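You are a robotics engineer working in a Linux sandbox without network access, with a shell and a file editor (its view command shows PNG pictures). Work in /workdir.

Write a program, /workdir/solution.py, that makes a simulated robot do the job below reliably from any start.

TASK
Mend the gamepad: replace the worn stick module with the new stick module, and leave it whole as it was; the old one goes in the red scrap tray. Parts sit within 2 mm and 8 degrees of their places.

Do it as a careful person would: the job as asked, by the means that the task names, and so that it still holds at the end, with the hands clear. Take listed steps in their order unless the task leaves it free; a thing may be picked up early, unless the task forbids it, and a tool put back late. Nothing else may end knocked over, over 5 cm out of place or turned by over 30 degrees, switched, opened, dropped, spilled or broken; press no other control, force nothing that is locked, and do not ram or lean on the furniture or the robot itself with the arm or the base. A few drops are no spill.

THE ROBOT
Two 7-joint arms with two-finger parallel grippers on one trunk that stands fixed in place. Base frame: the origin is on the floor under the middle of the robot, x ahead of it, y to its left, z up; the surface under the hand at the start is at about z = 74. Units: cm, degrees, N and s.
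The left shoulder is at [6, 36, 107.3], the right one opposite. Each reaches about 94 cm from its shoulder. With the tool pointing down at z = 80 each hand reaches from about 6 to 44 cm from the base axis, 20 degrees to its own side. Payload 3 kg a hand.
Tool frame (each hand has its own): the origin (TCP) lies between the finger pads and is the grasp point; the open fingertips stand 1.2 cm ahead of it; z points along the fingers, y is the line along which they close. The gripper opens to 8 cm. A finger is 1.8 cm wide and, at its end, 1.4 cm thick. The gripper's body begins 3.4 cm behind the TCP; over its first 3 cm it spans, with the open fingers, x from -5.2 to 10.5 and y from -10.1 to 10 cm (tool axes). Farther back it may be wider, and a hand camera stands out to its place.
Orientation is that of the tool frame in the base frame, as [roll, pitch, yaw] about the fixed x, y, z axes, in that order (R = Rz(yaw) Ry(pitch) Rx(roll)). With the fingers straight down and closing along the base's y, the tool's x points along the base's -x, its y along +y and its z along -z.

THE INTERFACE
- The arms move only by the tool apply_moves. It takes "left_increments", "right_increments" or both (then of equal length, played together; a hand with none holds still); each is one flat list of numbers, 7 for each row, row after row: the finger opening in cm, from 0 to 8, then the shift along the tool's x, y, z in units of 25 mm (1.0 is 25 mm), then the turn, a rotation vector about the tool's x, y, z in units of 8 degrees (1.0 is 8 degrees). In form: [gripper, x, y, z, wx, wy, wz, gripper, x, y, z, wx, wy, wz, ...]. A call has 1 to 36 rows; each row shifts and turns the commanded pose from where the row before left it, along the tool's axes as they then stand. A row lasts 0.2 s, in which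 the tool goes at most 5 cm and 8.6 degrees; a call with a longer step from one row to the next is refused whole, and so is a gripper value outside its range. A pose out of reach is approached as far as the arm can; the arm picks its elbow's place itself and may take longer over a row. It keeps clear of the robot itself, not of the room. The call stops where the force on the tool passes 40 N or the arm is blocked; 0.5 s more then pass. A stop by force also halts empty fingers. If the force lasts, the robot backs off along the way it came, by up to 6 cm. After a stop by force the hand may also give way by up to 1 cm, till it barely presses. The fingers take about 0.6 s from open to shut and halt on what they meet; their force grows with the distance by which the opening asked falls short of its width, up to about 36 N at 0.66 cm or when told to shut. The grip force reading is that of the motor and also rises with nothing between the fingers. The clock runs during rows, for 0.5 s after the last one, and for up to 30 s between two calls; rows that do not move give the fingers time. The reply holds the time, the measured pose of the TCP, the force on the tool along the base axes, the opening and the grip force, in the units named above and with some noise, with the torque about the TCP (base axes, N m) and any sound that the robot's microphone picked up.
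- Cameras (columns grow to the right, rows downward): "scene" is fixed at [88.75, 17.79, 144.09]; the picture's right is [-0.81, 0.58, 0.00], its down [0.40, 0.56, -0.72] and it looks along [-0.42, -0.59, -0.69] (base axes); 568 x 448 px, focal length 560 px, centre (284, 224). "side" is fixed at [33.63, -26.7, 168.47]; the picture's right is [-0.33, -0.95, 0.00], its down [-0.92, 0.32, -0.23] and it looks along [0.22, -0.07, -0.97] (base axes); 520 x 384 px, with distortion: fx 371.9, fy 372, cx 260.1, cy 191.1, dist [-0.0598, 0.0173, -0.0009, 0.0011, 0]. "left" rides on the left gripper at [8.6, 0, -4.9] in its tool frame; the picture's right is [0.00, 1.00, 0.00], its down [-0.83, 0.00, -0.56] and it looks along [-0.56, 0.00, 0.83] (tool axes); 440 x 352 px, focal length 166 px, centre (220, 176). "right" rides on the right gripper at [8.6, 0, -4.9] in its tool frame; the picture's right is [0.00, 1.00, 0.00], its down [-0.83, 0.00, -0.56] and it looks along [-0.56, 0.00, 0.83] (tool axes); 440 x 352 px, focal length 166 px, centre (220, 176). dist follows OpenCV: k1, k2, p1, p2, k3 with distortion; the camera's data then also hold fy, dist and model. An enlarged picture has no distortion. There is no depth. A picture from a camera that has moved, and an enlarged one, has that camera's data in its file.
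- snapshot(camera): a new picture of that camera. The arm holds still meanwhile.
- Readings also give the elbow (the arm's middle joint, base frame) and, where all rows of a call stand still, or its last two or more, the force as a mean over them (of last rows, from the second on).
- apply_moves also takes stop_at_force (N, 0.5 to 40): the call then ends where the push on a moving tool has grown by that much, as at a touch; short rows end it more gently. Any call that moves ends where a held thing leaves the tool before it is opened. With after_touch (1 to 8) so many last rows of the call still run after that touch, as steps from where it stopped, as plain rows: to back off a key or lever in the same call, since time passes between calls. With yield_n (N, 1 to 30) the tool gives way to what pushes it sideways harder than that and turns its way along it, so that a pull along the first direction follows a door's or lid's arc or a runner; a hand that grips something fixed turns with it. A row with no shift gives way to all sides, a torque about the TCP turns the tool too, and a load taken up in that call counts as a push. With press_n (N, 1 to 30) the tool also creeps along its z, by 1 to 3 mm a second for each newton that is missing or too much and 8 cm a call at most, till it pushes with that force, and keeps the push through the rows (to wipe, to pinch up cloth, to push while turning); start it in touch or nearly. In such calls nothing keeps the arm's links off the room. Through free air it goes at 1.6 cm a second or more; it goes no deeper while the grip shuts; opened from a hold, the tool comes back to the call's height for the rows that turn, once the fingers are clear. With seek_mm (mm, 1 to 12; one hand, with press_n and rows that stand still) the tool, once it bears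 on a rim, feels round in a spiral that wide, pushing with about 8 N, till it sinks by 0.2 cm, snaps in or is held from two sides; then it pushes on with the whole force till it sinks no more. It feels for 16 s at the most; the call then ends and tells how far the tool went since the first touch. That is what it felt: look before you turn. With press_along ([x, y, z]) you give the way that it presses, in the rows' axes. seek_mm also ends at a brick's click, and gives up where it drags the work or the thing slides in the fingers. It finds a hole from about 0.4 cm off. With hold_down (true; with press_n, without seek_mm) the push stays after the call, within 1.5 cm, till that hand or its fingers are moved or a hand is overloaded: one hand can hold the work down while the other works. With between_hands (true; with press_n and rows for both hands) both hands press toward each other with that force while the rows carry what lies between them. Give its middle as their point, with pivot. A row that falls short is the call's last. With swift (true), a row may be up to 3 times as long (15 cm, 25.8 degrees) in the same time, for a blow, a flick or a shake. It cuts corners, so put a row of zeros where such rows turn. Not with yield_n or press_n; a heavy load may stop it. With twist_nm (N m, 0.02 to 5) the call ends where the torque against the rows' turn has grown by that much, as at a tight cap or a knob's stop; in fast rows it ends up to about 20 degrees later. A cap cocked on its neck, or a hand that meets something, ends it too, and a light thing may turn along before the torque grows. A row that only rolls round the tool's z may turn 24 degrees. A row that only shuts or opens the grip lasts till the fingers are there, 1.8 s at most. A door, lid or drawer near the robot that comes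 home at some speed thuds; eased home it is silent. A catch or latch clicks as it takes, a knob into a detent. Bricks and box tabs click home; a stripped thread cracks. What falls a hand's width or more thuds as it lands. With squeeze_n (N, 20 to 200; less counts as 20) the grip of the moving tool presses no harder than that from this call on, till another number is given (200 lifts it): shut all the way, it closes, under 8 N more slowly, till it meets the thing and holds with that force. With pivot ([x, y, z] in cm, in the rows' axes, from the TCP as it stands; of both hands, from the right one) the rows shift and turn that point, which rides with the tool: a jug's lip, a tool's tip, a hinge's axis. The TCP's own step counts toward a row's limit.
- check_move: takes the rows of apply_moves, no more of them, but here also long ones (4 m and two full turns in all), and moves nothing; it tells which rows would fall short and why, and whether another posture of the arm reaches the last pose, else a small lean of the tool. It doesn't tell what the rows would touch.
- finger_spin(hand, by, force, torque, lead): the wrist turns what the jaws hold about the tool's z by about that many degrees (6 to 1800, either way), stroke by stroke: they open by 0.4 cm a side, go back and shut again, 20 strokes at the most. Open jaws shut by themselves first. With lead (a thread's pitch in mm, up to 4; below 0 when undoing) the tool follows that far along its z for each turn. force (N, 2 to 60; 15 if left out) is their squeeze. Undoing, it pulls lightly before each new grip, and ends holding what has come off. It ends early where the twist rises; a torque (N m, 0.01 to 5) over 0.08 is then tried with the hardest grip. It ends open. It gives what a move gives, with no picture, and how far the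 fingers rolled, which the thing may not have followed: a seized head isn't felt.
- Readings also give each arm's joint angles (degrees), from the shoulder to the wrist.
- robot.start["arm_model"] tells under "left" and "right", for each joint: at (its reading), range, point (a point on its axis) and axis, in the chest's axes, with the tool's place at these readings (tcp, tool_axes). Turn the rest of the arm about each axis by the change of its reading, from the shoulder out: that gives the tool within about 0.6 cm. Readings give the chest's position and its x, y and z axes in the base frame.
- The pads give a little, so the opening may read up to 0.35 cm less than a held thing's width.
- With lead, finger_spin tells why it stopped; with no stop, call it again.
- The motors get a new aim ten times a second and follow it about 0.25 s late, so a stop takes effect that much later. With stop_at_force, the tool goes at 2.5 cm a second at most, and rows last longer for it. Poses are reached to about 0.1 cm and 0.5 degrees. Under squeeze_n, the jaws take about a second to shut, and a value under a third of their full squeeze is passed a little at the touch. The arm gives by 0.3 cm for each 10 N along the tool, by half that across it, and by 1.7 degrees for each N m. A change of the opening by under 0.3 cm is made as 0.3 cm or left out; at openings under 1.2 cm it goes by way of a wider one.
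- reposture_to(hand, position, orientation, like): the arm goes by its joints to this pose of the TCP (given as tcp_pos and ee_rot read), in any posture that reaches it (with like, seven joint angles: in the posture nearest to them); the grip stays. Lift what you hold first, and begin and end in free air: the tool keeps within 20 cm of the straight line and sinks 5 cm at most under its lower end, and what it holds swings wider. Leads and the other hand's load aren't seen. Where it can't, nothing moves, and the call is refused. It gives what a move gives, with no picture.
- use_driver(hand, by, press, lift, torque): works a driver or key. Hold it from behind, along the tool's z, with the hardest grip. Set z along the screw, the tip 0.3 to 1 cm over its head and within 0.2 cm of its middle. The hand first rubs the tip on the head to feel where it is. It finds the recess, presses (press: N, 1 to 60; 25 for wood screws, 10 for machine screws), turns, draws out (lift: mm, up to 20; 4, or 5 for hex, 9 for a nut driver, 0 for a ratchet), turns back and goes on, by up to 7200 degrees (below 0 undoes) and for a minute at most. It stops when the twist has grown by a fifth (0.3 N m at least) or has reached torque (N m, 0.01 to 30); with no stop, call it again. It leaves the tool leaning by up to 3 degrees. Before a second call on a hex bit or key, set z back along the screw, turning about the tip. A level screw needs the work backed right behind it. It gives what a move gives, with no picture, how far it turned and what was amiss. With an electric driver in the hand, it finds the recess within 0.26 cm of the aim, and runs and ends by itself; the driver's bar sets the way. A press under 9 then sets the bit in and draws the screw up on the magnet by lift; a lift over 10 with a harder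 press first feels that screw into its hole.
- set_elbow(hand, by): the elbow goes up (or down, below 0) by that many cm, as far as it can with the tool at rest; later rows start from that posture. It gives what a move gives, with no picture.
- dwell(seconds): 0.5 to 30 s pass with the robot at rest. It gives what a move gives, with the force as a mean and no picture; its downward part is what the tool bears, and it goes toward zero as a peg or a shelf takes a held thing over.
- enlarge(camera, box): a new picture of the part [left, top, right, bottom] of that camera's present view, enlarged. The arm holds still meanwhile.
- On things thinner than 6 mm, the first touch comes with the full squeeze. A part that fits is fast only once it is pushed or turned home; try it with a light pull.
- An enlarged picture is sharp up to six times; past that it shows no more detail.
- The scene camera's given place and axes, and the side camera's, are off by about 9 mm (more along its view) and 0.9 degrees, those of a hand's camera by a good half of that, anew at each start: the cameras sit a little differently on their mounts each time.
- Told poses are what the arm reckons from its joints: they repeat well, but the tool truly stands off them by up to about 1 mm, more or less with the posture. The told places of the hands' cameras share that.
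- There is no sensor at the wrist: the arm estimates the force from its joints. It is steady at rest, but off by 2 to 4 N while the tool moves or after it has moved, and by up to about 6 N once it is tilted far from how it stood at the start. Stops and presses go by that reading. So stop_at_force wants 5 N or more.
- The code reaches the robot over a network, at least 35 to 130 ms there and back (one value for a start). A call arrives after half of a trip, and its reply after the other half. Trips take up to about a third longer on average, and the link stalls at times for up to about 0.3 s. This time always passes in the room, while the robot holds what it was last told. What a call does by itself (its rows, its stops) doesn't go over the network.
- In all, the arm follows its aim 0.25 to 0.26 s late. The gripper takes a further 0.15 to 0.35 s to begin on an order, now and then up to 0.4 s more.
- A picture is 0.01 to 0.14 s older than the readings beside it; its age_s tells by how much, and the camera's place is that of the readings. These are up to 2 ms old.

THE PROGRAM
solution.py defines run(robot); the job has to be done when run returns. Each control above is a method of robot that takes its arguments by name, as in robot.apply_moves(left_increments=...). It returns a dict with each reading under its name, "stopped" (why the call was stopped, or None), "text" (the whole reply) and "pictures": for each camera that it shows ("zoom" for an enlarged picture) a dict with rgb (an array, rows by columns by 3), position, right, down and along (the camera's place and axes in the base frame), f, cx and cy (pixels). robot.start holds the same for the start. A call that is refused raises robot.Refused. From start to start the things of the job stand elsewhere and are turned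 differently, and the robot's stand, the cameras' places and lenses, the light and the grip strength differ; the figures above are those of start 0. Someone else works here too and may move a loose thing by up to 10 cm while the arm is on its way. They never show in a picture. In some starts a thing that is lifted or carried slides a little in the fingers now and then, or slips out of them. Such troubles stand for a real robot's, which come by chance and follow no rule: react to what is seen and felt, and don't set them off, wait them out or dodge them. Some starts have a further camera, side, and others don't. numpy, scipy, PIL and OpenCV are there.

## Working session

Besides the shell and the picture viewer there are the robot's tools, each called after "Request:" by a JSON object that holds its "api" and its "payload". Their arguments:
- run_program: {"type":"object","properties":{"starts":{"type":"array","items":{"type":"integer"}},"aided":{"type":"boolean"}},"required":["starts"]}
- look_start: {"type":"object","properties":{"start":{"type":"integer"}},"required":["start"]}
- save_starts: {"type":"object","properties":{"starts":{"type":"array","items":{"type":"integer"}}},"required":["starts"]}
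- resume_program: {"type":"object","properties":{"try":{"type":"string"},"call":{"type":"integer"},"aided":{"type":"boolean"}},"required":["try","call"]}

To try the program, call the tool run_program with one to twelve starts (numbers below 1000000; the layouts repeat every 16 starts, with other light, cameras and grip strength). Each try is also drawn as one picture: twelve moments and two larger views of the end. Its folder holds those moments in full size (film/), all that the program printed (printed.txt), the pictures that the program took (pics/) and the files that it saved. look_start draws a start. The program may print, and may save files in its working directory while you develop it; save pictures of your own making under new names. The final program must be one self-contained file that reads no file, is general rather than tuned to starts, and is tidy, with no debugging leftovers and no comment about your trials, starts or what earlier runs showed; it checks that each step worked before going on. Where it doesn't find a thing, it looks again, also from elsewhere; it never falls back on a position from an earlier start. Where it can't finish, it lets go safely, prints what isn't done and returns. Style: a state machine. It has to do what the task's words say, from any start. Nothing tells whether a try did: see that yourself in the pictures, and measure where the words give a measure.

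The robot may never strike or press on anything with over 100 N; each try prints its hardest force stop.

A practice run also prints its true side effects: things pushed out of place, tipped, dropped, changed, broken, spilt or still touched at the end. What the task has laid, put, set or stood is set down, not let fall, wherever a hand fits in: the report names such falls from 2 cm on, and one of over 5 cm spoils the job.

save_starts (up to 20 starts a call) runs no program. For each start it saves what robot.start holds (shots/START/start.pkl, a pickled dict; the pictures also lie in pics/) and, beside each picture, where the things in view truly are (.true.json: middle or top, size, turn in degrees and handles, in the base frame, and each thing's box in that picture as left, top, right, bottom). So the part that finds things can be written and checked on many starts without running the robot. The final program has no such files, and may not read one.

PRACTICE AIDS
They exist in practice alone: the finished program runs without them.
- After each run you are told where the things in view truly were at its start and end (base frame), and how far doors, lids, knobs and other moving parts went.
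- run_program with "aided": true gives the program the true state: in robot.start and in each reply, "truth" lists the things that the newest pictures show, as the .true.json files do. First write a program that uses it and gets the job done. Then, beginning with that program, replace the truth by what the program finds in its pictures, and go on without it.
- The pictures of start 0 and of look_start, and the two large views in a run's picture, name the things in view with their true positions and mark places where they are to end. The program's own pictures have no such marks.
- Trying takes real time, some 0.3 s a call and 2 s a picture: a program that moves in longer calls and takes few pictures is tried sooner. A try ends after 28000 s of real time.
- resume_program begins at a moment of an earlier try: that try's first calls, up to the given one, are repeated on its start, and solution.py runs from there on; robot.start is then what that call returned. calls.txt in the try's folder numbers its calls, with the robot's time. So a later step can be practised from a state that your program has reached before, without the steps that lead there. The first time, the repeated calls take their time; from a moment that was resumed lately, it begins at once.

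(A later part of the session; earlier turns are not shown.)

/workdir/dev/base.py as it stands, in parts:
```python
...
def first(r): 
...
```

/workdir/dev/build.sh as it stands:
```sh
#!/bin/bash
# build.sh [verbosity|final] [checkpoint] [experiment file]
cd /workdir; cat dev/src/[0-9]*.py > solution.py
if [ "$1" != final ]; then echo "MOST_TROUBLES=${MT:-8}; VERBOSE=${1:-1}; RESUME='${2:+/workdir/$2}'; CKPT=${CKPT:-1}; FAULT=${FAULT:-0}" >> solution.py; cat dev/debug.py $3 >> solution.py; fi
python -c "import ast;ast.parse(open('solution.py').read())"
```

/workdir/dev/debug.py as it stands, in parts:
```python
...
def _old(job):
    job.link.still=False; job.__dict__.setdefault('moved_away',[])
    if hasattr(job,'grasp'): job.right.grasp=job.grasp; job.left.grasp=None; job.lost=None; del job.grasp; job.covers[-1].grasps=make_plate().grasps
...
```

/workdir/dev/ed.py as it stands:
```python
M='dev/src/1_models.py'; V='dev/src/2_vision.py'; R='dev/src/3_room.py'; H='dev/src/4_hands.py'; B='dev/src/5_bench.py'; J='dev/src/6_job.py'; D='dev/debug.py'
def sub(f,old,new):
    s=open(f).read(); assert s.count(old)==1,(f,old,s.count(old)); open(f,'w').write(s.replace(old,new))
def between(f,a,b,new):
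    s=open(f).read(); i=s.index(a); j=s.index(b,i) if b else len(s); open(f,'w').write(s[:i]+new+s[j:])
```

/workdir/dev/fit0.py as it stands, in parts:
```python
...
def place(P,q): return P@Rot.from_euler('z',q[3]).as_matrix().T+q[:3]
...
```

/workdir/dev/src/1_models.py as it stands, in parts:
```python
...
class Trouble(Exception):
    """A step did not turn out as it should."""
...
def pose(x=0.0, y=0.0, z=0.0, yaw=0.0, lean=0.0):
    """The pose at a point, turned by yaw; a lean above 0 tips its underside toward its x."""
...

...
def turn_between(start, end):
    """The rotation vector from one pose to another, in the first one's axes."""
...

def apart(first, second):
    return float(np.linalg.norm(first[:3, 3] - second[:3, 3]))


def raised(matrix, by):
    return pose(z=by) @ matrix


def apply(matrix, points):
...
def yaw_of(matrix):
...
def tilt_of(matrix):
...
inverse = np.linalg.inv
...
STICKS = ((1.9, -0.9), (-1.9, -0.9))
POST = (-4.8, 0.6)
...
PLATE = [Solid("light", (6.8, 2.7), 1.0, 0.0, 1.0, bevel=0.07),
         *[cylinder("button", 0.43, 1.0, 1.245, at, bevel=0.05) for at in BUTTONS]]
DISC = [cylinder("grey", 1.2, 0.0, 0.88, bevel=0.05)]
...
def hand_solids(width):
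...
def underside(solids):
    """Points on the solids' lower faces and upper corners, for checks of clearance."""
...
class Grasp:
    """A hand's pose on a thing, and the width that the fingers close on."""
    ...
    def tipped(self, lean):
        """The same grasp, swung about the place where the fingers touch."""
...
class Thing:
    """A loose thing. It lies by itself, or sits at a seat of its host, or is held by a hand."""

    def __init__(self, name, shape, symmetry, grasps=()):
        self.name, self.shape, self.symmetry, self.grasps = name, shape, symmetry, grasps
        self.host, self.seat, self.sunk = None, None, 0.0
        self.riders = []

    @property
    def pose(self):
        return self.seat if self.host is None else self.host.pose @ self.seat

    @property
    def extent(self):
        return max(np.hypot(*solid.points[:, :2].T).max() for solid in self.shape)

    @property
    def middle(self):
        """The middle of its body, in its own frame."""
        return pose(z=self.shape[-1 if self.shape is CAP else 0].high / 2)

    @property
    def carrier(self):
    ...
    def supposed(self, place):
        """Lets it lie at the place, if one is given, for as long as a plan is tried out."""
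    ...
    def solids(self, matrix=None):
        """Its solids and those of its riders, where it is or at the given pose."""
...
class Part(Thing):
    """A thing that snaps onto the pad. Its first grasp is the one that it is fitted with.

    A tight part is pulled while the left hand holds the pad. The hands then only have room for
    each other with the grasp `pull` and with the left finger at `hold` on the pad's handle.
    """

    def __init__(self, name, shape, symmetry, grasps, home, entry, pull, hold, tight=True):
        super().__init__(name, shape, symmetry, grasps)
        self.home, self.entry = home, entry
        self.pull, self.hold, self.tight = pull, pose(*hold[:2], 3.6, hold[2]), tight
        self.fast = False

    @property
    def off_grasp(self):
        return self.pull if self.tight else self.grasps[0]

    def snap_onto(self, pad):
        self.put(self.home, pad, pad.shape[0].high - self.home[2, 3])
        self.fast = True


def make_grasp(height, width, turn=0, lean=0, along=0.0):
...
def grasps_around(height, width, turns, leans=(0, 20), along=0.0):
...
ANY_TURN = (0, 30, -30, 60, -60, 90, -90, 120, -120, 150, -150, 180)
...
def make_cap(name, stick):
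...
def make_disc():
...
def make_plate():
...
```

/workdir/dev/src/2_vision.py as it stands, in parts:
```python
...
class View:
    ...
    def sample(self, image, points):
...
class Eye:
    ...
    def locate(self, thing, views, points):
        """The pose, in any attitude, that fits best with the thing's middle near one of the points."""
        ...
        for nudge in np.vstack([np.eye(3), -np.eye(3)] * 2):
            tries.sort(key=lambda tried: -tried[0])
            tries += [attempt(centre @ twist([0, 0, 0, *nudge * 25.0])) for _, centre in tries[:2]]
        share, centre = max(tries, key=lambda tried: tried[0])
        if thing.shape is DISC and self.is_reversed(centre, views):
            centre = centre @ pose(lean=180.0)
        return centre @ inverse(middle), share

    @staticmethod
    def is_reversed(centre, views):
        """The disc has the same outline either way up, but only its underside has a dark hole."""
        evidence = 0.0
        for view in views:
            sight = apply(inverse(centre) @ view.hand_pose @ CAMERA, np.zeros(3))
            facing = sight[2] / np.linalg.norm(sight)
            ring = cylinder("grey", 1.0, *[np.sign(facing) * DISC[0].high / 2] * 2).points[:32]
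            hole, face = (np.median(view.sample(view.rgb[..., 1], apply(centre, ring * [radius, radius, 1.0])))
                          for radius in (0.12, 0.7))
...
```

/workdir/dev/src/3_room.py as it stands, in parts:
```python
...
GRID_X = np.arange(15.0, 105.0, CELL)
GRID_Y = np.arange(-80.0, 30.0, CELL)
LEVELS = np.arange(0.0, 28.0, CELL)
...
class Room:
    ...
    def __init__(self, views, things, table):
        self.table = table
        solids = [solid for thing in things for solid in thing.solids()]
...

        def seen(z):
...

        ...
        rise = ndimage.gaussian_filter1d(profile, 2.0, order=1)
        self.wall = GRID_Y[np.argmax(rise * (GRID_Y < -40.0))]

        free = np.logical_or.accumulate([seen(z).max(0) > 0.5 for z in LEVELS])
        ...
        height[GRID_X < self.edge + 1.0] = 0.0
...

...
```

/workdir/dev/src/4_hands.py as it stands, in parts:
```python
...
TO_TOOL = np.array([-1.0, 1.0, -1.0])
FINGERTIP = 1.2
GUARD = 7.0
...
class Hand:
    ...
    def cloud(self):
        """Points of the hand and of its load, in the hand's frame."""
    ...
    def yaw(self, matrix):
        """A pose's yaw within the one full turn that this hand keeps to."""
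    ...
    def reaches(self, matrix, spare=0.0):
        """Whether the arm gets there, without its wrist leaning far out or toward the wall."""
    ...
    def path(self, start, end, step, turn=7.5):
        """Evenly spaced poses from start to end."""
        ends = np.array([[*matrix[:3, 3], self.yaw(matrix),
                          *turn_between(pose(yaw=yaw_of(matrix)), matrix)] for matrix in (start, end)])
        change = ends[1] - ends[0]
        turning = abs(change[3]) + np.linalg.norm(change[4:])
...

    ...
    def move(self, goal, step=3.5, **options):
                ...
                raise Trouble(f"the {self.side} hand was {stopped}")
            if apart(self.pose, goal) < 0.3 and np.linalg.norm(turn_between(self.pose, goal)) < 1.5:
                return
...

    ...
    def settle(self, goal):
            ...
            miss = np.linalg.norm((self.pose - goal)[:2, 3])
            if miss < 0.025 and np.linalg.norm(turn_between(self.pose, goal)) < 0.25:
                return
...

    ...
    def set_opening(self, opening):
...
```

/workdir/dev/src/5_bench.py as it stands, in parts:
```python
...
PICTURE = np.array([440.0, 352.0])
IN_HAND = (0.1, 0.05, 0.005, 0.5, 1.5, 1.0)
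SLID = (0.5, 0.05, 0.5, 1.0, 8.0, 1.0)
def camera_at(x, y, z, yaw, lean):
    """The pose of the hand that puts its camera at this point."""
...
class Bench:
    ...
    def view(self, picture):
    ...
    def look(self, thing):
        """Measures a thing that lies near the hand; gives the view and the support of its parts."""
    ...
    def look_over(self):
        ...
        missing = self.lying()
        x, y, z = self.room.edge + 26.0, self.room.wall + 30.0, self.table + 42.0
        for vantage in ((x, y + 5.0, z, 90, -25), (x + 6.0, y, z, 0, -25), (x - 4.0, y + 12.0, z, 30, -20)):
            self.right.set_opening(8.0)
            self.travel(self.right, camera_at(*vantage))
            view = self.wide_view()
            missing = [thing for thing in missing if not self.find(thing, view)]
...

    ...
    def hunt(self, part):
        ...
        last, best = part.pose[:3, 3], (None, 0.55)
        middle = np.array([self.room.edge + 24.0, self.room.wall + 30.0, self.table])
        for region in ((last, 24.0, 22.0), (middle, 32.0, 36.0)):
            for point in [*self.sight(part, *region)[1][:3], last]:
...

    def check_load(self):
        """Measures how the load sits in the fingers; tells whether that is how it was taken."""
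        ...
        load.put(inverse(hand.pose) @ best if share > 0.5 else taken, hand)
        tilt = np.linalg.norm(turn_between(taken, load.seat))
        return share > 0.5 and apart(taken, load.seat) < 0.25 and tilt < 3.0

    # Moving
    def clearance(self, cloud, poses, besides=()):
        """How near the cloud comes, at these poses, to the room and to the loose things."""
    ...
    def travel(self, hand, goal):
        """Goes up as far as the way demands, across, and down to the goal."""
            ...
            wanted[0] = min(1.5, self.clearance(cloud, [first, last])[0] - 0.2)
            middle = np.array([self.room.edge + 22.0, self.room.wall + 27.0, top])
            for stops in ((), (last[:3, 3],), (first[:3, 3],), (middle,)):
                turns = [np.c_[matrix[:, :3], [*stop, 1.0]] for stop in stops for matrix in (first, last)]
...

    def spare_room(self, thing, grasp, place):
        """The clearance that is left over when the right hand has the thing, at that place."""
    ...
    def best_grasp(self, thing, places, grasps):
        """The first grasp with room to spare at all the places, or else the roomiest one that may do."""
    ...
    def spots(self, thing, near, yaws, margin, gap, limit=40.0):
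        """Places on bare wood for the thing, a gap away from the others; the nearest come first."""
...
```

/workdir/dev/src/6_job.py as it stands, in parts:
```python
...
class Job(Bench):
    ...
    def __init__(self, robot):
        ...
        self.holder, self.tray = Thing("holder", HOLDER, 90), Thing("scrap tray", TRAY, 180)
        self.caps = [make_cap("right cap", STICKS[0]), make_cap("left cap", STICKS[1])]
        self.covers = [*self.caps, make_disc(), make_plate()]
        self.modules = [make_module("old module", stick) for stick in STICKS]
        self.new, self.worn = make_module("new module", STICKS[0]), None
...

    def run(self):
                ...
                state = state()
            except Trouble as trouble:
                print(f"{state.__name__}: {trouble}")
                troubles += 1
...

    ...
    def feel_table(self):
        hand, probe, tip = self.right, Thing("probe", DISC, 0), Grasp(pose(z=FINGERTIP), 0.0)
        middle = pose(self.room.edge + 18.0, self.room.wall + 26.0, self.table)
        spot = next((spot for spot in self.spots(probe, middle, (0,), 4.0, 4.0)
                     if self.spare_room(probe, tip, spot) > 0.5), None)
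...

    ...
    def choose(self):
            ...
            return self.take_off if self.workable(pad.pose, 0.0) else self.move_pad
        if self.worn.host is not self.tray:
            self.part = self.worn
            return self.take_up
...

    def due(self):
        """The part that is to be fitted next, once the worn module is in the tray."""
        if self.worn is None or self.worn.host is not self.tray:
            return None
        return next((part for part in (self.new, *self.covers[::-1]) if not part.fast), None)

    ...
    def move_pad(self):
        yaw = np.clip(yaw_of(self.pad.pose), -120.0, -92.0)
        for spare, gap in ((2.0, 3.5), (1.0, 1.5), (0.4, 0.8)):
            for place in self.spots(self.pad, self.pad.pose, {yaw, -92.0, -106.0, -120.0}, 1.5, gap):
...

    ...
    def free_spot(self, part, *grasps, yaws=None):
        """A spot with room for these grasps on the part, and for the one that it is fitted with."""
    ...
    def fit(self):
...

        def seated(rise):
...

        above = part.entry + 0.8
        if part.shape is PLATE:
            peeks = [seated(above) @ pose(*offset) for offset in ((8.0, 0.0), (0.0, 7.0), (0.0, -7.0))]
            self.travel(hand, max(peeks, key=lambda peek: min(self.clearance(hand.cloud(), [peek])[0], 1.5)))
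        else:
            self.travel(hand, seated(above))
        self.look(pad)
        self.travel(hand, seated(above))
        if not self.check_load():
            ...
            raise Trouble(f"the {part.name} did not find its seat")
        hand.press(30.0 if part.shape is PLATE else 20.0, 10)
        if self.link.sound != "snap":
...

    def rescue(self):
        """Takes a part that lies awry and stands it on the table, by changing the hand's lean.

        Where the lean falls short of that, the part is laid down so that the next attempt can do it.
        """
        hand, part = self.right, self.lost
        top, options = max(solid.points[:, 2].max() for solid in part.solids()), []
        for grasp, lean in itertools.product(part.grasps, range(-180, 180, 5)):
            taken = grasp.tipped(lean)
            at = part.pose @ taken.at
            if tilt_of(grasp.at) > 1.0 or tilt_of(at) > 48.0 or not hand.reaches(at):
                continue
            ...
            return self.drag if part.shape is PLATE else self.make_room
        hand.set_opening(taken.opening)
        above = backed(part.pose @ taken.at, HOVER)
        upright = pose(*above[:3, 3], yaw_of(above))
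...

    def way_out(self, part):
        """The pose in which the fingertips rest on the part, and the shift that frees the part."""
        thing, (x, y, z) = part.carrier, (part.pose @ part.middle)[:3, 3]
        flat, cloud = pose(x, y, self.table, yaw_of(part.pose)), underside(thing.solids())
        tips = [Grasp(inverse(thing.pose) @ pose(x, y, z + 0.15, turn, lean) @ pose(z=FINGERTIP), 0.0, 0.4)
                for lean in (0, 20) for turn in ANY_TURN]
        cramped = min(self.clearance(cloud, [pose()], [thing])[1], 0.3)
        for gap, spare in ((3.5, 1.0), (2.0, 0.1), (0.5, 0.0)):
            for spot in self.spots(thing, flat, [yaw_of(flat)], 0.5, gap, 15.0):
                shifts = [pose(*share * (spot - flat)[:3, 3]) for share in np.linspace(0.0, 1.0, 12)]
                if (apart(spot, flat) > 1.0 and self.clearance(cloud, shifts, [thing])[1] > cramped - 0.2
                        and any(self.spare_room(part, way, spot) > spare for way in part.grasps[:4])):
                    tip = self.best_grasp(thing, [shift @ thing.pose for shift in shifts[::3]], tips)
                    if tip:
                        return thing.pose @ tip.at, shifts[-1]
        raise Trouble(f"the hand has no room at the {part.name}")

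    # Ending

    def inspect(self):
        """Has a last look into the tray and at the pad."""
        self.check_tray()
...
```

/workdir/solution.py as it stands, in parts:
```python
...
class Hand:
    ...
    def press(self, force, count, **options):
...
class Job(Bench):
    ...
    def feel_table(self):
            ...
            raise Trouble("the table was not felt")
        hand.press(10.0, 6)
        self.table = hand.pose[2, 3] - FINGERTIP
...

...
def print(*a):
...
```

```bash
cd /workdir; cat > /tmp/e.py <<'E'
exec(open('dev/ed.py').read())
sub(J,'hand.press(10.0, 6)','hand.press(8.0, 5)')
E
python /tmp/e.py; dev/build.sh final; awk 'length>100{print FILENAME":"FNR": "length": "$0}' dev/src/*.py; python -m pyflakes solution.py 2>&1 | head; python - <<'E'
import ast,re
s=open('/workdir/solution.py').read()
t=ast.parse(s)
names=set()
for n in ast.walk(t):
    if isinstance(n,(ast.FunctionDef,ast.ClassDef)): names.add(n.name)
    if isinstance(n,ast.Name) and isinstance(n.ctx,ast.Store): names.add(n.id)
    if isinstance(n,ast.Attribute) and isinstance(n.ctx,ast.Store): names.add(n.attr)
    if isinstance(n,ast.arg): names.add(n.arg)
for n in sorted(names):
    if len(re.findall(r'\b'+n+r'\b',s))<2: print('unused',n)
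E
```

```text
dev/src/1_models.py:108: 106:             up = other.frame[:3, 2] * np.sign((eye - other.frame[:3, 3]) @ other.frame[:3, 2] - other.low)
dev/src/1_models.py:294: 101:     return Part("direction disc", DISC, 0, grasps_around(1.38, 2.3, ANY_TURN), pose(*POST, 3.2), 0.6,
dev/src/2_vision.py:209: 107:         labels = [label for label in np.argsort(-volumes) if label and volumes[label] > 0.3 * thing.extent]
dev/src/2_vision.py:211: 101:         return [np.array([axis[0] for axis in axes]) + cell * np.array(middle) for middle in middles]
dev/src/2_vision.py:214: 103:         """The pose, in any attitude, that fits best with the thing's middle near one of the points."""
dev/src/2_vision.py:244: 111:             hole, face = (np.median(view.sample(view.rgb[..., 1], apply(centre, ring * [radius, radius, 1.0])))
dev/src/3_room.py:25: 101:         profile = seen(0.0)[:, (GRID_X > self.edge + 3.0) & (GRID_X < self.edge + 35.0)].mean((0, 1))
dev/src/3_room.py:74: 102:         return np.where(points[:, 2] > self.table + LEVELS[-1] + 2.0, points[:, 1] - self.wall, found)
dev/src/4_hands.py:91: 103:                           *turn_between(pose(yaw=yaw_of(matrix)), matrix)] for matrix in (start, end)])
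dev/src/4_hands.py:99: 102:                  *(turn_between(start, end) * TO_TOOL / 8.0)] for start, end in zip(poses, poses[1:])]
dev/src/5_bench.py:100: 103:             yaw += (yaws[row, column] - yaw + thing.symmetry / 2) % thing.symmetry - thing.symmetry / 2
dev/src/5_bench.py:118: 101:         xs, ys = np.arange(self.room.edge - 3.0, 96.0, 1 / 3), np.arange(self.room.wall, 15.0, 1 / 3)
dev/src/5_bench.py:143: 108:         for vantage in ((x, y + 5.0, z, 90, -25), (x + 6.0, y, z, 0, -25), (x - 4.0, y + 12.0, z, 30, -20)):
dev/src/5_bench.py:155: 105:         for lift, share, shift in itertools.product((0.0, 5.0, 10.0), (1.0, 0.0), (0.0, -4.0, 4.0, 8.0)):
dev/src/5_bench.py:156: 103:             at = pose(*point[:2], self.table + height + lift, yaw) @ pose(ahead + shift, aside * share)
dev/src/5_bench.py:179: 102:         """The pose of a fallen part: its colour is looked for, then its shape is fitted from near."""
dev/src/5_bench.py:187: 104:                     best = max(best, self.eye.locate(part, views, near[:2]), key=lambda tried: tried[1])
dev/src/5_bench.py:232: 106:                 turns = [np.c_[matrix[:, :3], [*stop, 1.0]] for stop in stops for matrix in (first, last)]
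dev/src/5_bench.py:234: 109:                 poses = [matrix for leg in zip(corners, corners[1:]) for matrix in hand.path(*leg, 1.0, 5.0)]
dev/src/5_bench.py:244: 104:             if apart(hand.pose, corner) > 0.25 or np.linalg.norm(turn_between(hand.pose, corner)) > 1.0:
dev/src/5_bench.py:257: 105:         """The first grasp with room to spare at all the places, or else the roomiest one that may do."""
dev/src/5_bench.py:284: 106:         return sorted(found, key=lambda spot: apart(spot, near) + 0.08 * abs(turn_between(near, spot)[2]))
dev/src/6_job.py:5: 101: SURVEY = ((34.0, -34.0, 116.0, 0, -15), (60.0, -36.0, 114.0, 0, -25), (52.0, -10.0, 114.0, -20, -25))
dev/src/6_job.py:62: 107:         items = [] if self.worn and self.worn.host is self.tray else ["the worn module is not in the tray"]
dev/src/6_job.py:122: 110:         if len(views) < 4 or not all(apart(found, pad.pose) < 0.25 and support.get(self.covers[-1], 0.0) > 0.8
dev/src/6_job.py:150: 108:         if apart(pad.pose, self.pad_origin) > 2.0 or abs(turn_between(pad.pose, self.pad_origin)[2]) > 10.0:
dev/src/6_job.py:161: 103:         """Whether the hands have room for all that is still to be done, with the pad in this place."""
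dev/src/6_job.py:187: 101:             for place in self.spots(self.pad, self.pad.pose, {yaw, -92.0, -106.0, -120.0}, 1.5, gap):
dev/src/6_job.py:232: 108:         for goal, step, options in ((far, 3.5, {}), (near, 2.0, {}), (over, 0.4, {"stop_at_force": GUARD})):
dev/src/6_job.py:268: 104:         """Sets the load down on a free spot, leaving one for the faceplate if that is still to come."""
dev/src/6_job.py:271: 109:         with plate.supposed(self.free_spot(plate, plate.pull) if plate.fast and not self.new.fast else None):
dev/src/6_job.py:282: 106:                 if all(self.right.reaches(spot @ way.at, reach) and self.spare_room(part, way, spot) > 0.3
dev/src/6_job.py:344: 103:             peeks = [seated(above) @ pose(*offset) for offset in ((8.0, 0.0), (0.0, 7.0), (0.0, -7.0))]
dev/src/6_job.py:345: 109:             self.travel(hand, max(peeks, key=lambda peek: min(self.clearance(hand.cloud(), [peek])[0], 1.5)))
dev/src/6_job.py:417: 101:         Where the lean falls short of that, the part is laid down so that the next attempt can do it.
dev/src/6_job.py:426: 109:             rise = max(0.0, self.table + 0.15 - apply(at, underside(hand_solids(taken.opening)))[:, 2].min())
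dev/src/6_job.py:433: 103:                 cost = (rest + 0.3 * tilt_of(at) + 0.3 * abs(kept) + 60.0 * abs(at[2, 1]) + 20.0 * rise
dev/src/6_job.py:436: 111:                     options.append((cost + abs(attitude) * (part is not self.worn), taken, grasp.tipped(kept)))
dev/src/6_job.py:495: 107:         tips = [Grasp(inverse(thing.pose) @ pose(x, y, z + 0.15, turn, lean) @ pose(z=FINGERTIP), 0.0, 0.4)
dev/src/6_job.py:500: 101:                 shifts = [pose(*share * (spot - flat)[:3, 3]) for share in np.linspace(0.0, 1.0, 12)]
dev/src/6_job.py:501: 105:                 if (apart(spot, flat) > 1.0 and self.clearance(cloud, shifts, [thing])[1] > cramped - 0.2
dev/src/6_job.py:502: 102:                         and any(self.spare_room(part, way, spot) > spare for way in part.grasps[:4])):
dev/src/6_job.py:503: 101:                     tip = self.best_grasp(thing, [shift @ thing.pose for shift in shifts[::3]], tips)
python3.13: No module named pyflakes
```

```bash
cd /workdir; cp -r dev/src dev/src_pre_clean; cat > /tmp/e.py <<'E'
exec(open('dev/ed.py').read())
# models
sub(M,'''            up = other.frame[:3, 2] * np.sign((eye - other.frame[:3, 3]) @ other.frame[:3, 2] - other.low)
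''','''            up = other.frame[:3, 2] * np.sign(apply(inverse(other.frame), eye)[2] - other.low)
''')
sub(M,'''    return Part("direction disc", DISC, 0, grasps_around(1.38, 2.3, ANY_TURN), pose(*POST, 3.2), 0.6,
                make_grasp(1.33, 2.3, 42, 21), (-6.1, -6.1, 33.0))''','''    return Part("direction disc", DISC, 0, grasps_around(1.38, 2.3, ANY_TURN), pose(*POST, 3.2),
                0.6, make_grasp(1.33, 2.3, 42, 21), (-6.1, -6.1, 33.0))''')
sub(M,'''def apart(first, second):
    return float(np.linalg.norm(first[:3, 3] - second[:3, 3]))
''','''def apart(first, second):
    return float(np.linalg.norm(first[:3, 3] - second[:3, 3]))


def askew(first, second):
    return float(np.linalg.norm(turn_between(first, second)))
''')
sub(M,'''    A tight part is pulled while the left hand holds the pad. The hands then only have room for
    each other with the grasp `pull` and with the left finger at `hold` on the pad's handle.
''','''    It sits at `home` on the pad and begins to engage `entry` above that. A tight part is pulled
    while the left hand holds the pad. The hands then only have room for each other with the grasp
    `pull` and with the left finger at `hold` on the pad's handle.
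''')
sub(M,'''    """A loose thing. It lies by itself, or sits at a seat of its host, or is held by a hand."""
''','''    """A loose thing. It lies by itself, or sits at a seat of its host, or is held by a hand.

    Its symmetry is the least turn after which it looks the same, or 0 if it is round.
    """
''')
# vision
sub(V,'''        labels = [label for label in np.argsort(-volumes) if label and volumes[label] > 0.3 * thing.extent]
        middles = ndimage.center_of_mass(patches > 0, patches, labels)
        return [np.array([axis[0] for axis in axes]) + cell * np.array(middle) for middle in middles]
''','''        labels = [label for label in np.argsort(-volumes)
                  if label and volumes[label] > 0.3 * thing.extent]
        corner = np.array([axis[0] for axis in axes])
        return [corner + cell * np.array(middle)
                for middle in ndimage.center_of_mass(patches > 0, patches, labels)]
''')
sub(V,'''"""The pose, in any attitude, that fits best with the thing's middle near one of the points."""''','''"""The best fit, in any attitude, with the thing's middle near one of the points."""''')
sub(V,'''            hole, face = (np.median(view.sample(view.rgb[..., 1], apply(centre, ring * [radius, radius, 1.0])))
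                          for radius in (0.12, 0.7))
''','''            rings = [apply(centre, ring * [radius, radius, 1.0]) for radius in (0.12, 0.7)]
            hole, face = (np.median(view.sample(view.rgb[..., 1], points)) for points in rings)
''')
# room
sub(R,'''        profile = seen(0.0)[:, (GRID_X > self.edge + 3.0) & (GRID_X < self.edge + 35.0)].mean((0, 1))
''','''        near = (GRID_X > self.edge + 3.0) & (GRID_X < self.edge + 35.0)
        profile = seen(0.0)[:, near].mean((0, 1))
''')
sub(R,'''        return np.where(points[:, 2] > self.table + LEVELS[-1] + 2.0, points[:, 1] - self.wall, found)
''','''        above_all = points[:, 2] > self.table + LEVELS[-1] + 2.0
        return np.where(above_all, points[:, 1] - self.wall, found)
''')
# hands
sub(H,'''        ends = np.array([[*matrix[:3, 3], self.yaw(matrix),
                          *turn_between(pose(yaw=yaw_of(matrix)), matrix)] for matrix in (start, end)])
''','''        ends = np.array([[*at[:3, 3], self.yaw(at), *turn_between(pose(yaw=yaw_of(at)), at)]
                         for at in (start, end)])
''')
sub(H,'''                 *(turn_between(start, end) * TO_TOOL / 8.0)] for start, end in zip(poses, poses[1:])]
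''','''                 *(turn_between(start, end) * TO_TOOL / 8.0)]
                for start, end in zip(poses, poses[1:])]
''')
sub(H,'np.linalg.norm(turn_between(self.pose, goal)) < 1.5','askew(self.pose, goal) < 1.5')
sub(H,'np.linalg.norm(turn_between(self.pose, goal)) < 0.25','askew(self.pose, goal) < 0.25')
# bench
sub(B,'''            yaw += (yaws[row, column] - yaw + thing.symmetry / 2) % thing.symmetry - thing.symmetry / 2
''','''            half = thing.symmetry / 2
            yaw += (yaws[row, column] - yaw + half) % thing.symmetry - half
''')
sub(B,'''        xs, ys = np.arange(self.room.edge - 3.0, 96.0, 1 / 3), np.arange(self.room.wall, 15.0, 1 / 3)
''','''        xs = np.arange(self.room.edge - 3.0, 96.0, 1 / 3)
        ys = np.arange(self.room.wall, 15.0, 1 / 3)
''')
sub(B,'''        x, y, z = self.room.edge + 26.0, self.room.wall + 30.0, self.table + 42.0
        for vantage in ((x, y + 5.0, z, 90, -25), (x + 6.0, y, z, 0, -25), (x - 4.0, y + 12.0, z, 30, -20)):
            self.right.set_opening(8.0)
            self.travel(self.right, camera_at(*vantage))
''','''        for vantage in OVERLOOK:
            self.right.set_opening(8.0)
            self.travel(self.right, self.room.corner @ camera_at(*vantage))
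''')
sub(R,'''        self.wall = GRID_Y[np.argmax(rise * (GRID_Y < -40.0))]
''','''        self.wall = GRID_Y[np.argmax(rise * (GRID_Y < -40.0))]
''')
sub(R,'''    @staticmethod
    def open_pixels(''','''    @property
    def corner(self):
        """The place where the table's near edge meets the wall at its right."""
        return pose(self.edge, self.wall, self.table)

    @staticmethod
    def open_pixels(''')
sub(B,'''IN_HAND = (''','''# Places of the camera, from the table's corner, with the hand's yaw and lean.
OVERLOOK = ((26.0, 35.0, 42.0, 90, -25), (32.0, 30.0, 42.0, 0, -25), (22.0, 42.0, 42.0, 30, -20))
# Prior spreads of a fit to a load that is held as it was taken, and to one that has slid.
IN_HAND = (''')
sub(B,'''        for lift, share, shift in itertools.product((0.0, 5.0, 10.0), (1.0, 0.0), (0.0, -4.0, 4.0, 8.0)):
            at = pose(*point[:2], self.table + height + lift, yaw) @ pose(ahead + shift, aside * share)
''','''        above = pose(*point[:2], self.table + height, yaw)
        for lift, share, shift in itertools.product((0, 5, 10), (1, 0), (0, -4, 4, 8)):
            at = above @ pose(ahead + shift, aside * share, lift)
''')
sub(B,'''"""The pose of a fallen part: its colour is looked for, then its shape is fitted from near."""''','''"""The pose of a fallen part: its colour is looked for, then its shape is fitted."""''')
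sub(B,'''        middle = np.array([self.room.edge + 24.0, self.room.wall + 30.0, self.table])
''','''        middle = apply(self.room.corner, [24.0, 30.0, 0.0])
''')
sub(B,'''                    best = max(best, self.eye.locate(part, views, near[:2]), key=lambda tried: tried[1])
''','''                    found = self.eye.locate(part, views, near[:2])
                    best = max(best, found, key=lambda tried: tried[1])
''')
sub(B,'''        tilt = np.linalg.norm(turn_between(taken, load.seat))
        return share > 0.5 and apart(taken, load.seat) < 0.25 and tilt < 3.0
''','''        return share > 0.5 and apart(taken, load.seat) < 0.25 and askew(taken, load.seat) < 3.0
''')
sub(B,'''                turns = [np.c_[matrix[:, :3], [*stop, 1.0]] for stop in stops for matrix in (first, last)]
                corners = [first, *turns, last]
                poses = [matrix for leg in zip(corners, corners[1:]) for matrix in hand.path(*leg, 1.0, 5.0)]
''','''                turns = [np.c_[end[:, :3], [*stop, 1.0]] for stop in stops for end in (first, last)]
                corners = [first, *turns, last]
                poses = [at for leg in zip(corners, corners[1:]) for at in hand.path(*leg, 1.0, 5.0)]
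''')
sub(B,'''                poses = [at for leg in zip(corners, corners[1:]) for at in hand.path(*leg, 1.0, 5.0)]
''','''                legs = zip(corners, corners[1:])
                poses = [at for leg in legs for at in hand.path(*leg, 1.0, 5.0)]
''')
sub(B,'np.linalg.norm(turn_between(hand.pose, corner)) > 1.0','askew(hand.pose, corner) > 1.0')
sub(B,'''"""The first grasp with room to spare at all the places, or else the roomiest one that may do."""''','''"""The first grasp with room to spare at all the places, or else the least cramped one."""''')
sub(B,'''        return sorted(found, key=lambda spot: apart(spot, near) + 0.08 * abs(turn_between(near, spot)[2]))
''','''        found.sort(key=lambda spot: apart(spot, near) + 0.08 * abs(turn_between(near, spot)[2]))
        return found
''')
# job
sub(J,'''SURVEY = ((34.0, -34.0, 116.0, 0, -15), (60.0, -36.0, 114.0, 0, -25), (52.0, -10.0, 114.0, -20, -25))
''','''# Places of the camera for a first look, with the hand's yaw and lean.
SURVEY = ((34, -34, 116, 0, -15), (60, -36, 114, 0, -25), (52, -10, 114, -20, -25))
''')
sub(J,'''        items = [] if self.worn and self.worn.host is self.tray else ["the worn module is not in the tray"]
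        return items + [f"the {part.name} is not on the pad"
                        for part in (self.new, *self.covers) if not part.fast]
''','''        if not self.scrapped():
            yield "the worn module is not in the tray"
        for part in (self.new, *self.covers):
            if not part.fast:
                yield f"the {part.name} is not on the pad"
        if self.pad_origin is not None and self.pad_displaced():
            yield "the gamepad is not back in its place"

    def scrapped(self):
        return self.worn is not None and self.worn.host is self.tray

    def pad_displaced(self):
        here, origin = self.pad.pose, self.pad_origin
        return apart(here, origin) > 2.0 or askew(here, origin) > 10.0
''')
sub(J,'''        middle = pose(self.room.edge + 18.0, self.room.wall + 26.0, self.table)
''','''        middle = self.room.corner @ pose(18.0, 26.0)
''')
sub(J,'''        if len(views) < 4 or not all(apart(found, pad.pose) < 0.25 and support.get(self.covers[-1], 0.0) > 0.8
                                     for found, support in checks):
''','''        if len(views) < 4 or any(apart(found, pad.pose) > 0.25 or support.get(self.plate, 0) < 0.8
                                 for found, support in checks):
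''')
sub(J,'''        self.caps = [make_cap("right cap", STICKS[0]), make_cap("left cap", STICKS[1])]
        self.covers = [*self.caps, make_disc(), make_plate()]
''','''        self.plate = make_plate()
        self.covers = [make_cap("right cap", STICKS[0]), make_cap("left cap", STICKS[1]),
                       make_disc(), self.plate]
''')
sub(J,'''        if self.worn.host is not self.tray:
            self.part = self.worn''','''        if not self.scrapped():
            self.part = self.worn''')
sub(J,'''        if apart(pad.pose, self.pad_origin) > 2.0 or abs(turn_between(pad.pose, self.pad_origin)[2]) > 10.0:
            return self.return_pad
        return self.inspect
''','''        return self.return_pad if self.pad_displaced() else self.inspect
''')
sub(J,'''        if self.worn is None or self.worn.host is not self.tray:
            return None
''','''        if not self.scrapped():
            return None
''')
sub(J,'''"""Whether the hands have room for all that is still to be done, with the pad in this place."""''','''"""Whether the hands have room for all that is still to be done, with the pad here."""''')
sub(J,'''        yaw = np.clip(yaw_of(self.pad.pose), -120.0, -92.0)
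''','''        yaws = {np.clip(yaw_of(self.pad.pose), -120.0, -92.0), -92.0, -106.0, -120.0}
''')
sub(J,'''self.pad.pose, {yaw, -92.0, -106.0, -120.0}, 1.5, gap)''','''self.pad.pose, yaws, 1.5, gap)''')
sub(J,'''        for goal, step, options in ((far, 3.5, {}), (near, 2.0, {}), (over, 0.4, {"stop_at_force": GUARD})):
''','''        guarded = {"stop_at_force": GUARD}
        for goal, step, options in ((far, 3.5, {}), (near, 2.0, {}), (over, 0.4, guarded)):
''')
sub(J,'''        """Sets the load down on a free spot, leaving one for the faceplate if that is still to come."""
        load, plate = self.right.load, self.covers[-1]
        self.check_load()
        with plate.supposed(self.free_spot(plate, plate.pull) if plate.fast and not self.new.fast else None):
''','''        """Sets the load down on a free spot, keeping one for the faceplate if that is to come."""
        load, plate = self.right.load, self.plate
        self.check_load()
        kept = self.free_spot(plate, plate.pull) if plate.fast and not self.new.fast else None
        with plate.supposed(kept):
''')
sub(J,'''                if all(self.right.reaches(spot @ way.at, reach) and self.spare_room(part, way, spot) > 0.3
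                       for way in (*grasps, part.grasps[0])):
''','''                if all(self.right.reaches(spot @ way.at, reach)
                       and self.spare_room(part, way, spot) > 0.3
                       for way in (*grasps, part.grasps[0])):
''')
sub(J,'''        if part.shape is PLATE:
            peeks = [seated(above) @ pose(*offset) for offset in ((8.0, 0.0), (0.0, 7.0), (0.0, -7.0))]
            self.travel(hand, max(peeks, key=lambda peek: min(self.clearance(hand.cloud(), [peek])[0], 1.5)))
        else:
            self.travel(hand, seated(above))
        self.look(pad)
''','''        # The faceplate would hide the pad from right above it.
        offsets = ((8.0, 0.0), (0.0, 7.0), (0.0, -7.0)) if part is self.plate else ((0.0, 0.0),)
        self.travel(hand, max((seated(above) @ pose(*offset) for offset in offsets),
                              key=lambda at: min(self.clearance(hand.cloud(), [at])[0], 1.5)))
        self.look(pad)
''')
sub(J,'hand.press(30.0 if part.shape is PLATE else 20.0, 10)','hand.press(30.0 if part is self.plate else 20.0, 10)')
between(J,'''    def rescue(self):''','''        hand.set_opening(taken.opening)
''','''    def rescue(self):
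        """Takes a part that lies awry and stands it on the table, by changing the hand's lean.

        Where the lean falls short of that, the part is laid so that the next attempt can do it.
        """
        hand, part = self.right, self.lost
        options = self.ways_to_right(part)
        taken = self.best_grasp(part, [part.pose], list(options))
        if taken is None:
            return self.drag if part is self.plate else self.make_room
''')
E
python /tmp/e.py; cat dev/ed.py; grep -n "def rescue" -A32 dev/src/6_job.py
```

```text
M='dev/src/1_models.py'; V='dev/src/2_vision.py'; R='dev/src/3_room.py'; H='dev/src/4_hands.py'; B='dev/src/5_bench.py'; J='dev/src/6_job.py'; D='dev/debug.py'
def sub(f,old,new):
    s=open(f).read(); assert s.count(old)==1,(f,old,s.count(old)); open(f,'w').write(s.replace(old,new))
def between(f,a,b,new):
    s=open(f).read(); i=s.index(a); j=s.index(b,i) if b else len(s); open(f,'w').write(s[:i]+new+s[j:])
427:    def rescue(self):
428-        """Takes a part that lies awry and stands it on the table, by changing the hand's lean.
429-
430-        Where the lean falls short of that, the part is laid so that the next attempt can do it.
431-        """
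432-        hand, part = self.right, self.lost
433-        options = self.ways_to_right(part)
434-        taken = self.best_grasp(part, [part.pose], list(options))
435-        if taken is None:
436-            return self.drag if part is self.plate else self.make_room
437-        hand.set_opening(taken.opening)
438-        above = backed(part.pose @ taken.at, HOVER)
439-        upright = pose(*above[:3, 3], yaw_of(above))
440-        self.travel(hand, upright)
441-        self.travel(hand, above)
442-        self.grip(part, taken)
443-        hand.grasp = next(option[2] for option in options if option[1] is taken)
444-        if part.symmetry < 360:
445-            hand.grasp.at = pose(yaw=180.0 - yaw_of(hand.grasp.at)) @ hand.grasp.at
446-        part.put(inverse(hand.grasp.at), hand)
447-        hand.move(above, 0.3)
448-        if part.symmetry < 360:
449-            self.travel(hand, upright)
450-        if part is self.worn:
451-            self.lost = None
452-            return self.scrap
453-        again = part.grasps[0].tipped(-38.0)
454-        self.set_down(self.free_spot(part, hand.grasp, again, yaws=[-60.0, -48.0]), 0.6)
455-        return self.seek
456-
457-    def make_room(self):
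458-        """Moves away a neighbour that lies so near a part that the fingers cannot get around it."""
459-        part = self.lost or self.part
```

```bash
cd /workdir; cat > /tmp/e.py <<'E'
exec(open('dev/ed.py').read())
sub(J,'''        hand.grasp = next(option[2] for option in options if option[1] is taken)
''','''        hand.grasp = options[taken]
''')
sub(J,'''    def make_room(self):''','''    def ways_to_right(self, part):
        """Grasps on a fallen part, the best first, each with the grasp that it counts as after."""
        top, options = max(solid.points[:, 2].max() for solid in part.solids()), []
        for grasp, lean in itertools.product(part.grasps, range(-180, 180, 5)):
            taken = grasp.tipped(lean)
            at = part.pose @ taken.at
            if tilt_of(grasp.at) > 1.0 or tilt_of(at) > 48.0 or not self.right.reaches(at):
                continue
            lowest = apply(at, underside(hand_solids(taken.opening)))[:, 2].min()
            rise, roll = max(0.0, self.table + 0.15 - lowest), abs(at[2, 1])
            if rise > (0.4 if roll > 0.15 else top + FINGERTIP - 0.35 - at[2, 3]):
                continue
            taken.at = inverse(part.pose) @ raised(at, rise)
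            strain = (0.3 * tilt_of(at) + 60.0 * roll + 20.0 * (rise + grasp.at[2, 3])
                      + 2.0 * abs(grasp.at[0, 3]))
            for attitude in (0, 90, -90, 180, -180):
                kept = np.clip(lean - attitude, -52, 25)
                rest = abs(lean - attitude - kept)
                cost = strain + rest + 0.3 * abs(kept) + abs(attitude) * (part is not self.worn)
                if rest < 30.0:
                    options.append((cost, taken, grasp.tipped(kept)))
        ways = {}
        for _, taken, after in sorted(options, key=lambda option: option[0]):
            ways.setdefault(taken, after)
        return ways

    def make_room(self):''')
between(J,'''    def way_out(self, part):''','''    # Ending''','''    def way_out(self, part):
        """The pose in which the fingertips rest on the part, and the shift that frees the part."""
        thing, (x, y, z) = part.carrier, (part.pose @ part.middle)[:3, 3]
        flat, cloud = pose(x, y, self.table, yaw_of(part.pose)), underside(thing.solids())
        on_top = inverse(thing.pose) @ pose(x, y, z + 0.15)
        tips = [Grasp(on_top @ pose(yaw=turn, lean=lean) @ pose(z=FINGERTIP), 0.0, 0.4)
                for lean in (0, 20) for turn in ANY_TURN]
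        cramped = min(self.clearance(cloud, [pose()], [thing])[1], 0.3)
        for gap, spare in ((3.5, 1.0), (2.0, 0.1), (0.5, 0.0)):
            for spot in self.spots(thing, flat, [yaw_of(flat)], 0.5, gap, 15.0):
                shifts = [pose(*shift) for shift in np.linspace(0.0, (spot - flat)[:3, 3], 12)]
                if (apart(spot, flat) < 1.0
                        or self.clearance(cloud, shifts, [thing])[1] < cramped - 0.2
                        or all(self.spare_room(part, way, spot) < spare for way in part.grasps[:4])):
                    continue
                tip = self.best_grasp(thing, [shift @ thing.pose for shift in shifts[::3]], tips)
                if tip:
                    return thing.pose @ tip.at, shifts[-1]
        raise Trouble(f"the hand has no room at the {part.name}")

''')
sub(J,'''                        or all(self.spare_room(part, way, spot) < spare for way in part.grasps[:4])):
''','''                        or all(self.spare_room(part, way, spot) < spare for way in ways)):
''')
sub(J,'''        cramped = min(self.clearance(cloud, [pose()], [thing])[1], 0.3)
''','''        cramped, ways = min(self.clearance(cloud, [pose()], [thing])[1], 0.3), part.grasps[:4]
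''')
sub(J,'''            except Trouble as trouble:
''','''            except (Trouble, ValueError, IndexError, cv2.error) as trouble:
''')
sub(B,'''            middle = np.array([self.room.edge + 22.0, self.room.wall + 27.0, top])
''','''            middle = apply(self.room.corner, [22.0, 27.0, top - self.table])
''')
sub(D,"job.__dict__.setdefault('moved_away',[])","job.__dict__.setdefault('moved_away',[]); job.plate=job.covers[-1]")
E
python /tmp/e.py; dev/build.sh final; awk 'length>100{print FILENAME":"FNR": "length": "$0}' dev/src/*.py; grep -n "caps\b\|covers\[-1\]" dev/src/*.py; sed -n 1,75p dev/src/6_job.py
```

```text
dev/src/1_models.py:5:and then fitted to the edges in a close picture. A state machine (class Job) takes the caps, the


# -------------------------------------------------------------------------------------------- job

# Places of the camera for a first look, with the hand's yaw and lean.
SURVEY = ((34, -34, 116, 0, -15), (60, -36, 114, 0, -25), (52, -10, 114, -20, -25))
# Height and yaw of the hand, and how far it stands ahead and aside of the pad.
CALIBRATION = ((27.0, 0, 4.0, 10.0), (27.0, 70, 4.0, -10.0), (22.0, 140, 8.0, 6.0),
               (15.0, 110, 0.0, -4.0), (12.0, 70, 4.0, 0.0), (15.0, 10, 0.0, 4.0))
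LEFT_REST = pose(30.0, 30.0, 108.0, -60.0)
HOLD_FORCE = 26.0
MOST_STEPS, MOST_TROUBLES = 300, 25

# What a parking spot should have, best first: bare wood around it, a gap to the other things, a
# limit to its distance, reach to spare, and whether it stays out of the way of the work on the pad.
PARKING = ((3.5, 3.5, 21.0, 3.0, True), (1.5, 2.6, 27.0, 3.0, True), (1.0, 2.2, 40.0, 3.0, True),
           (1.0, 2.2, 40.0, 0.0, True), (1.0, 1.5, 40.0, 0.0, False))


def way_to_hold(handle):
    """The poses by which the open left hand comes to rest one finger at this place on the pad."""
    finger = twist([0.0, 0.0, 0.0, -6.0, 0.0, 0.0]) @ pose(0.2, -4.7, lean=27.0)
    return [handle @ pose(-back, 0.0, up) @ finger
            for back, up in ((8.0, 14.0), (2.0, 3.5), (0.0, 1.0), (0.0, 0.0))]


class Job(Bench):
    """The state machine. Each state returns the next one; a Trouble leads to recover."""

    def __init__(self, robot):
        super().__init__(robot)
        self.pad = make_pad()
        self.holder, self.tray = Thing("holder", HOLDER, 90), Thing("scrap tray", TRAY, 180)
        self.plate = make_plate()
        self.covers = [make_cap("right cap", STICKS[0]), make_cap("left cap", STICKS[1]),
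                       make_disc(), self.plate]
        self.modules = [make_module("old module", stick) for stick in STICKS]
        self.new, self.worn = make_module("new module", STICKS[0]), None
        for part in self.covers + self.modules:
            part.snap_onto(self.pad)
        self.new.put(pose(z=0.6), self.holder, 0.4)
        self.things = [self.pad, self.holder, self.tray, self.new, *self.covers, *self.modules]
        self.survey_views = []
        self.pad_origin, self.pad_seen, self.part = None, None, None
        self.way_back, self.moved_away = [], []

    def run(self):
        state, troubles = self.clear_hands, 0
        for step in itertools.count():
            if step > MOST_STEPS or troubles > MOST_TROUBLES:
                state = self.withdraw
            try:
                state = state()
            except (Trouble, ValueError, IndexError, cv2.error) as trouble:
                print(f"{state.__name__}: {trouble}")
                troubles += 1
                state = None if state == self.withdraw else self.recover
            if state is None:
                break
        for item in self.undone():
            print("not done:", item)

    def undone(self):
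        if not self.scrapped():
            yield "the worn module is not in the tray"
        for part in (self.new, *self.covers):
            if not part.fast:
                yield f"the {part.name} is not on the pad"
        if self.pad_origin is not None and self.pad_displaced():
            yield "the gamepad is not back in its place"

    def scrapped(self):
        return self.worn is not None and self.worn.host is self.tray

    def pad_displaced(self):
```

```bash
cd /workdir; dev/build.sh 1; cat > dev/verdict.py <<'E'
import re,sys,numpy as np
# reads the text of a run_program reply on stdin
E
```

```text
(no output)
```

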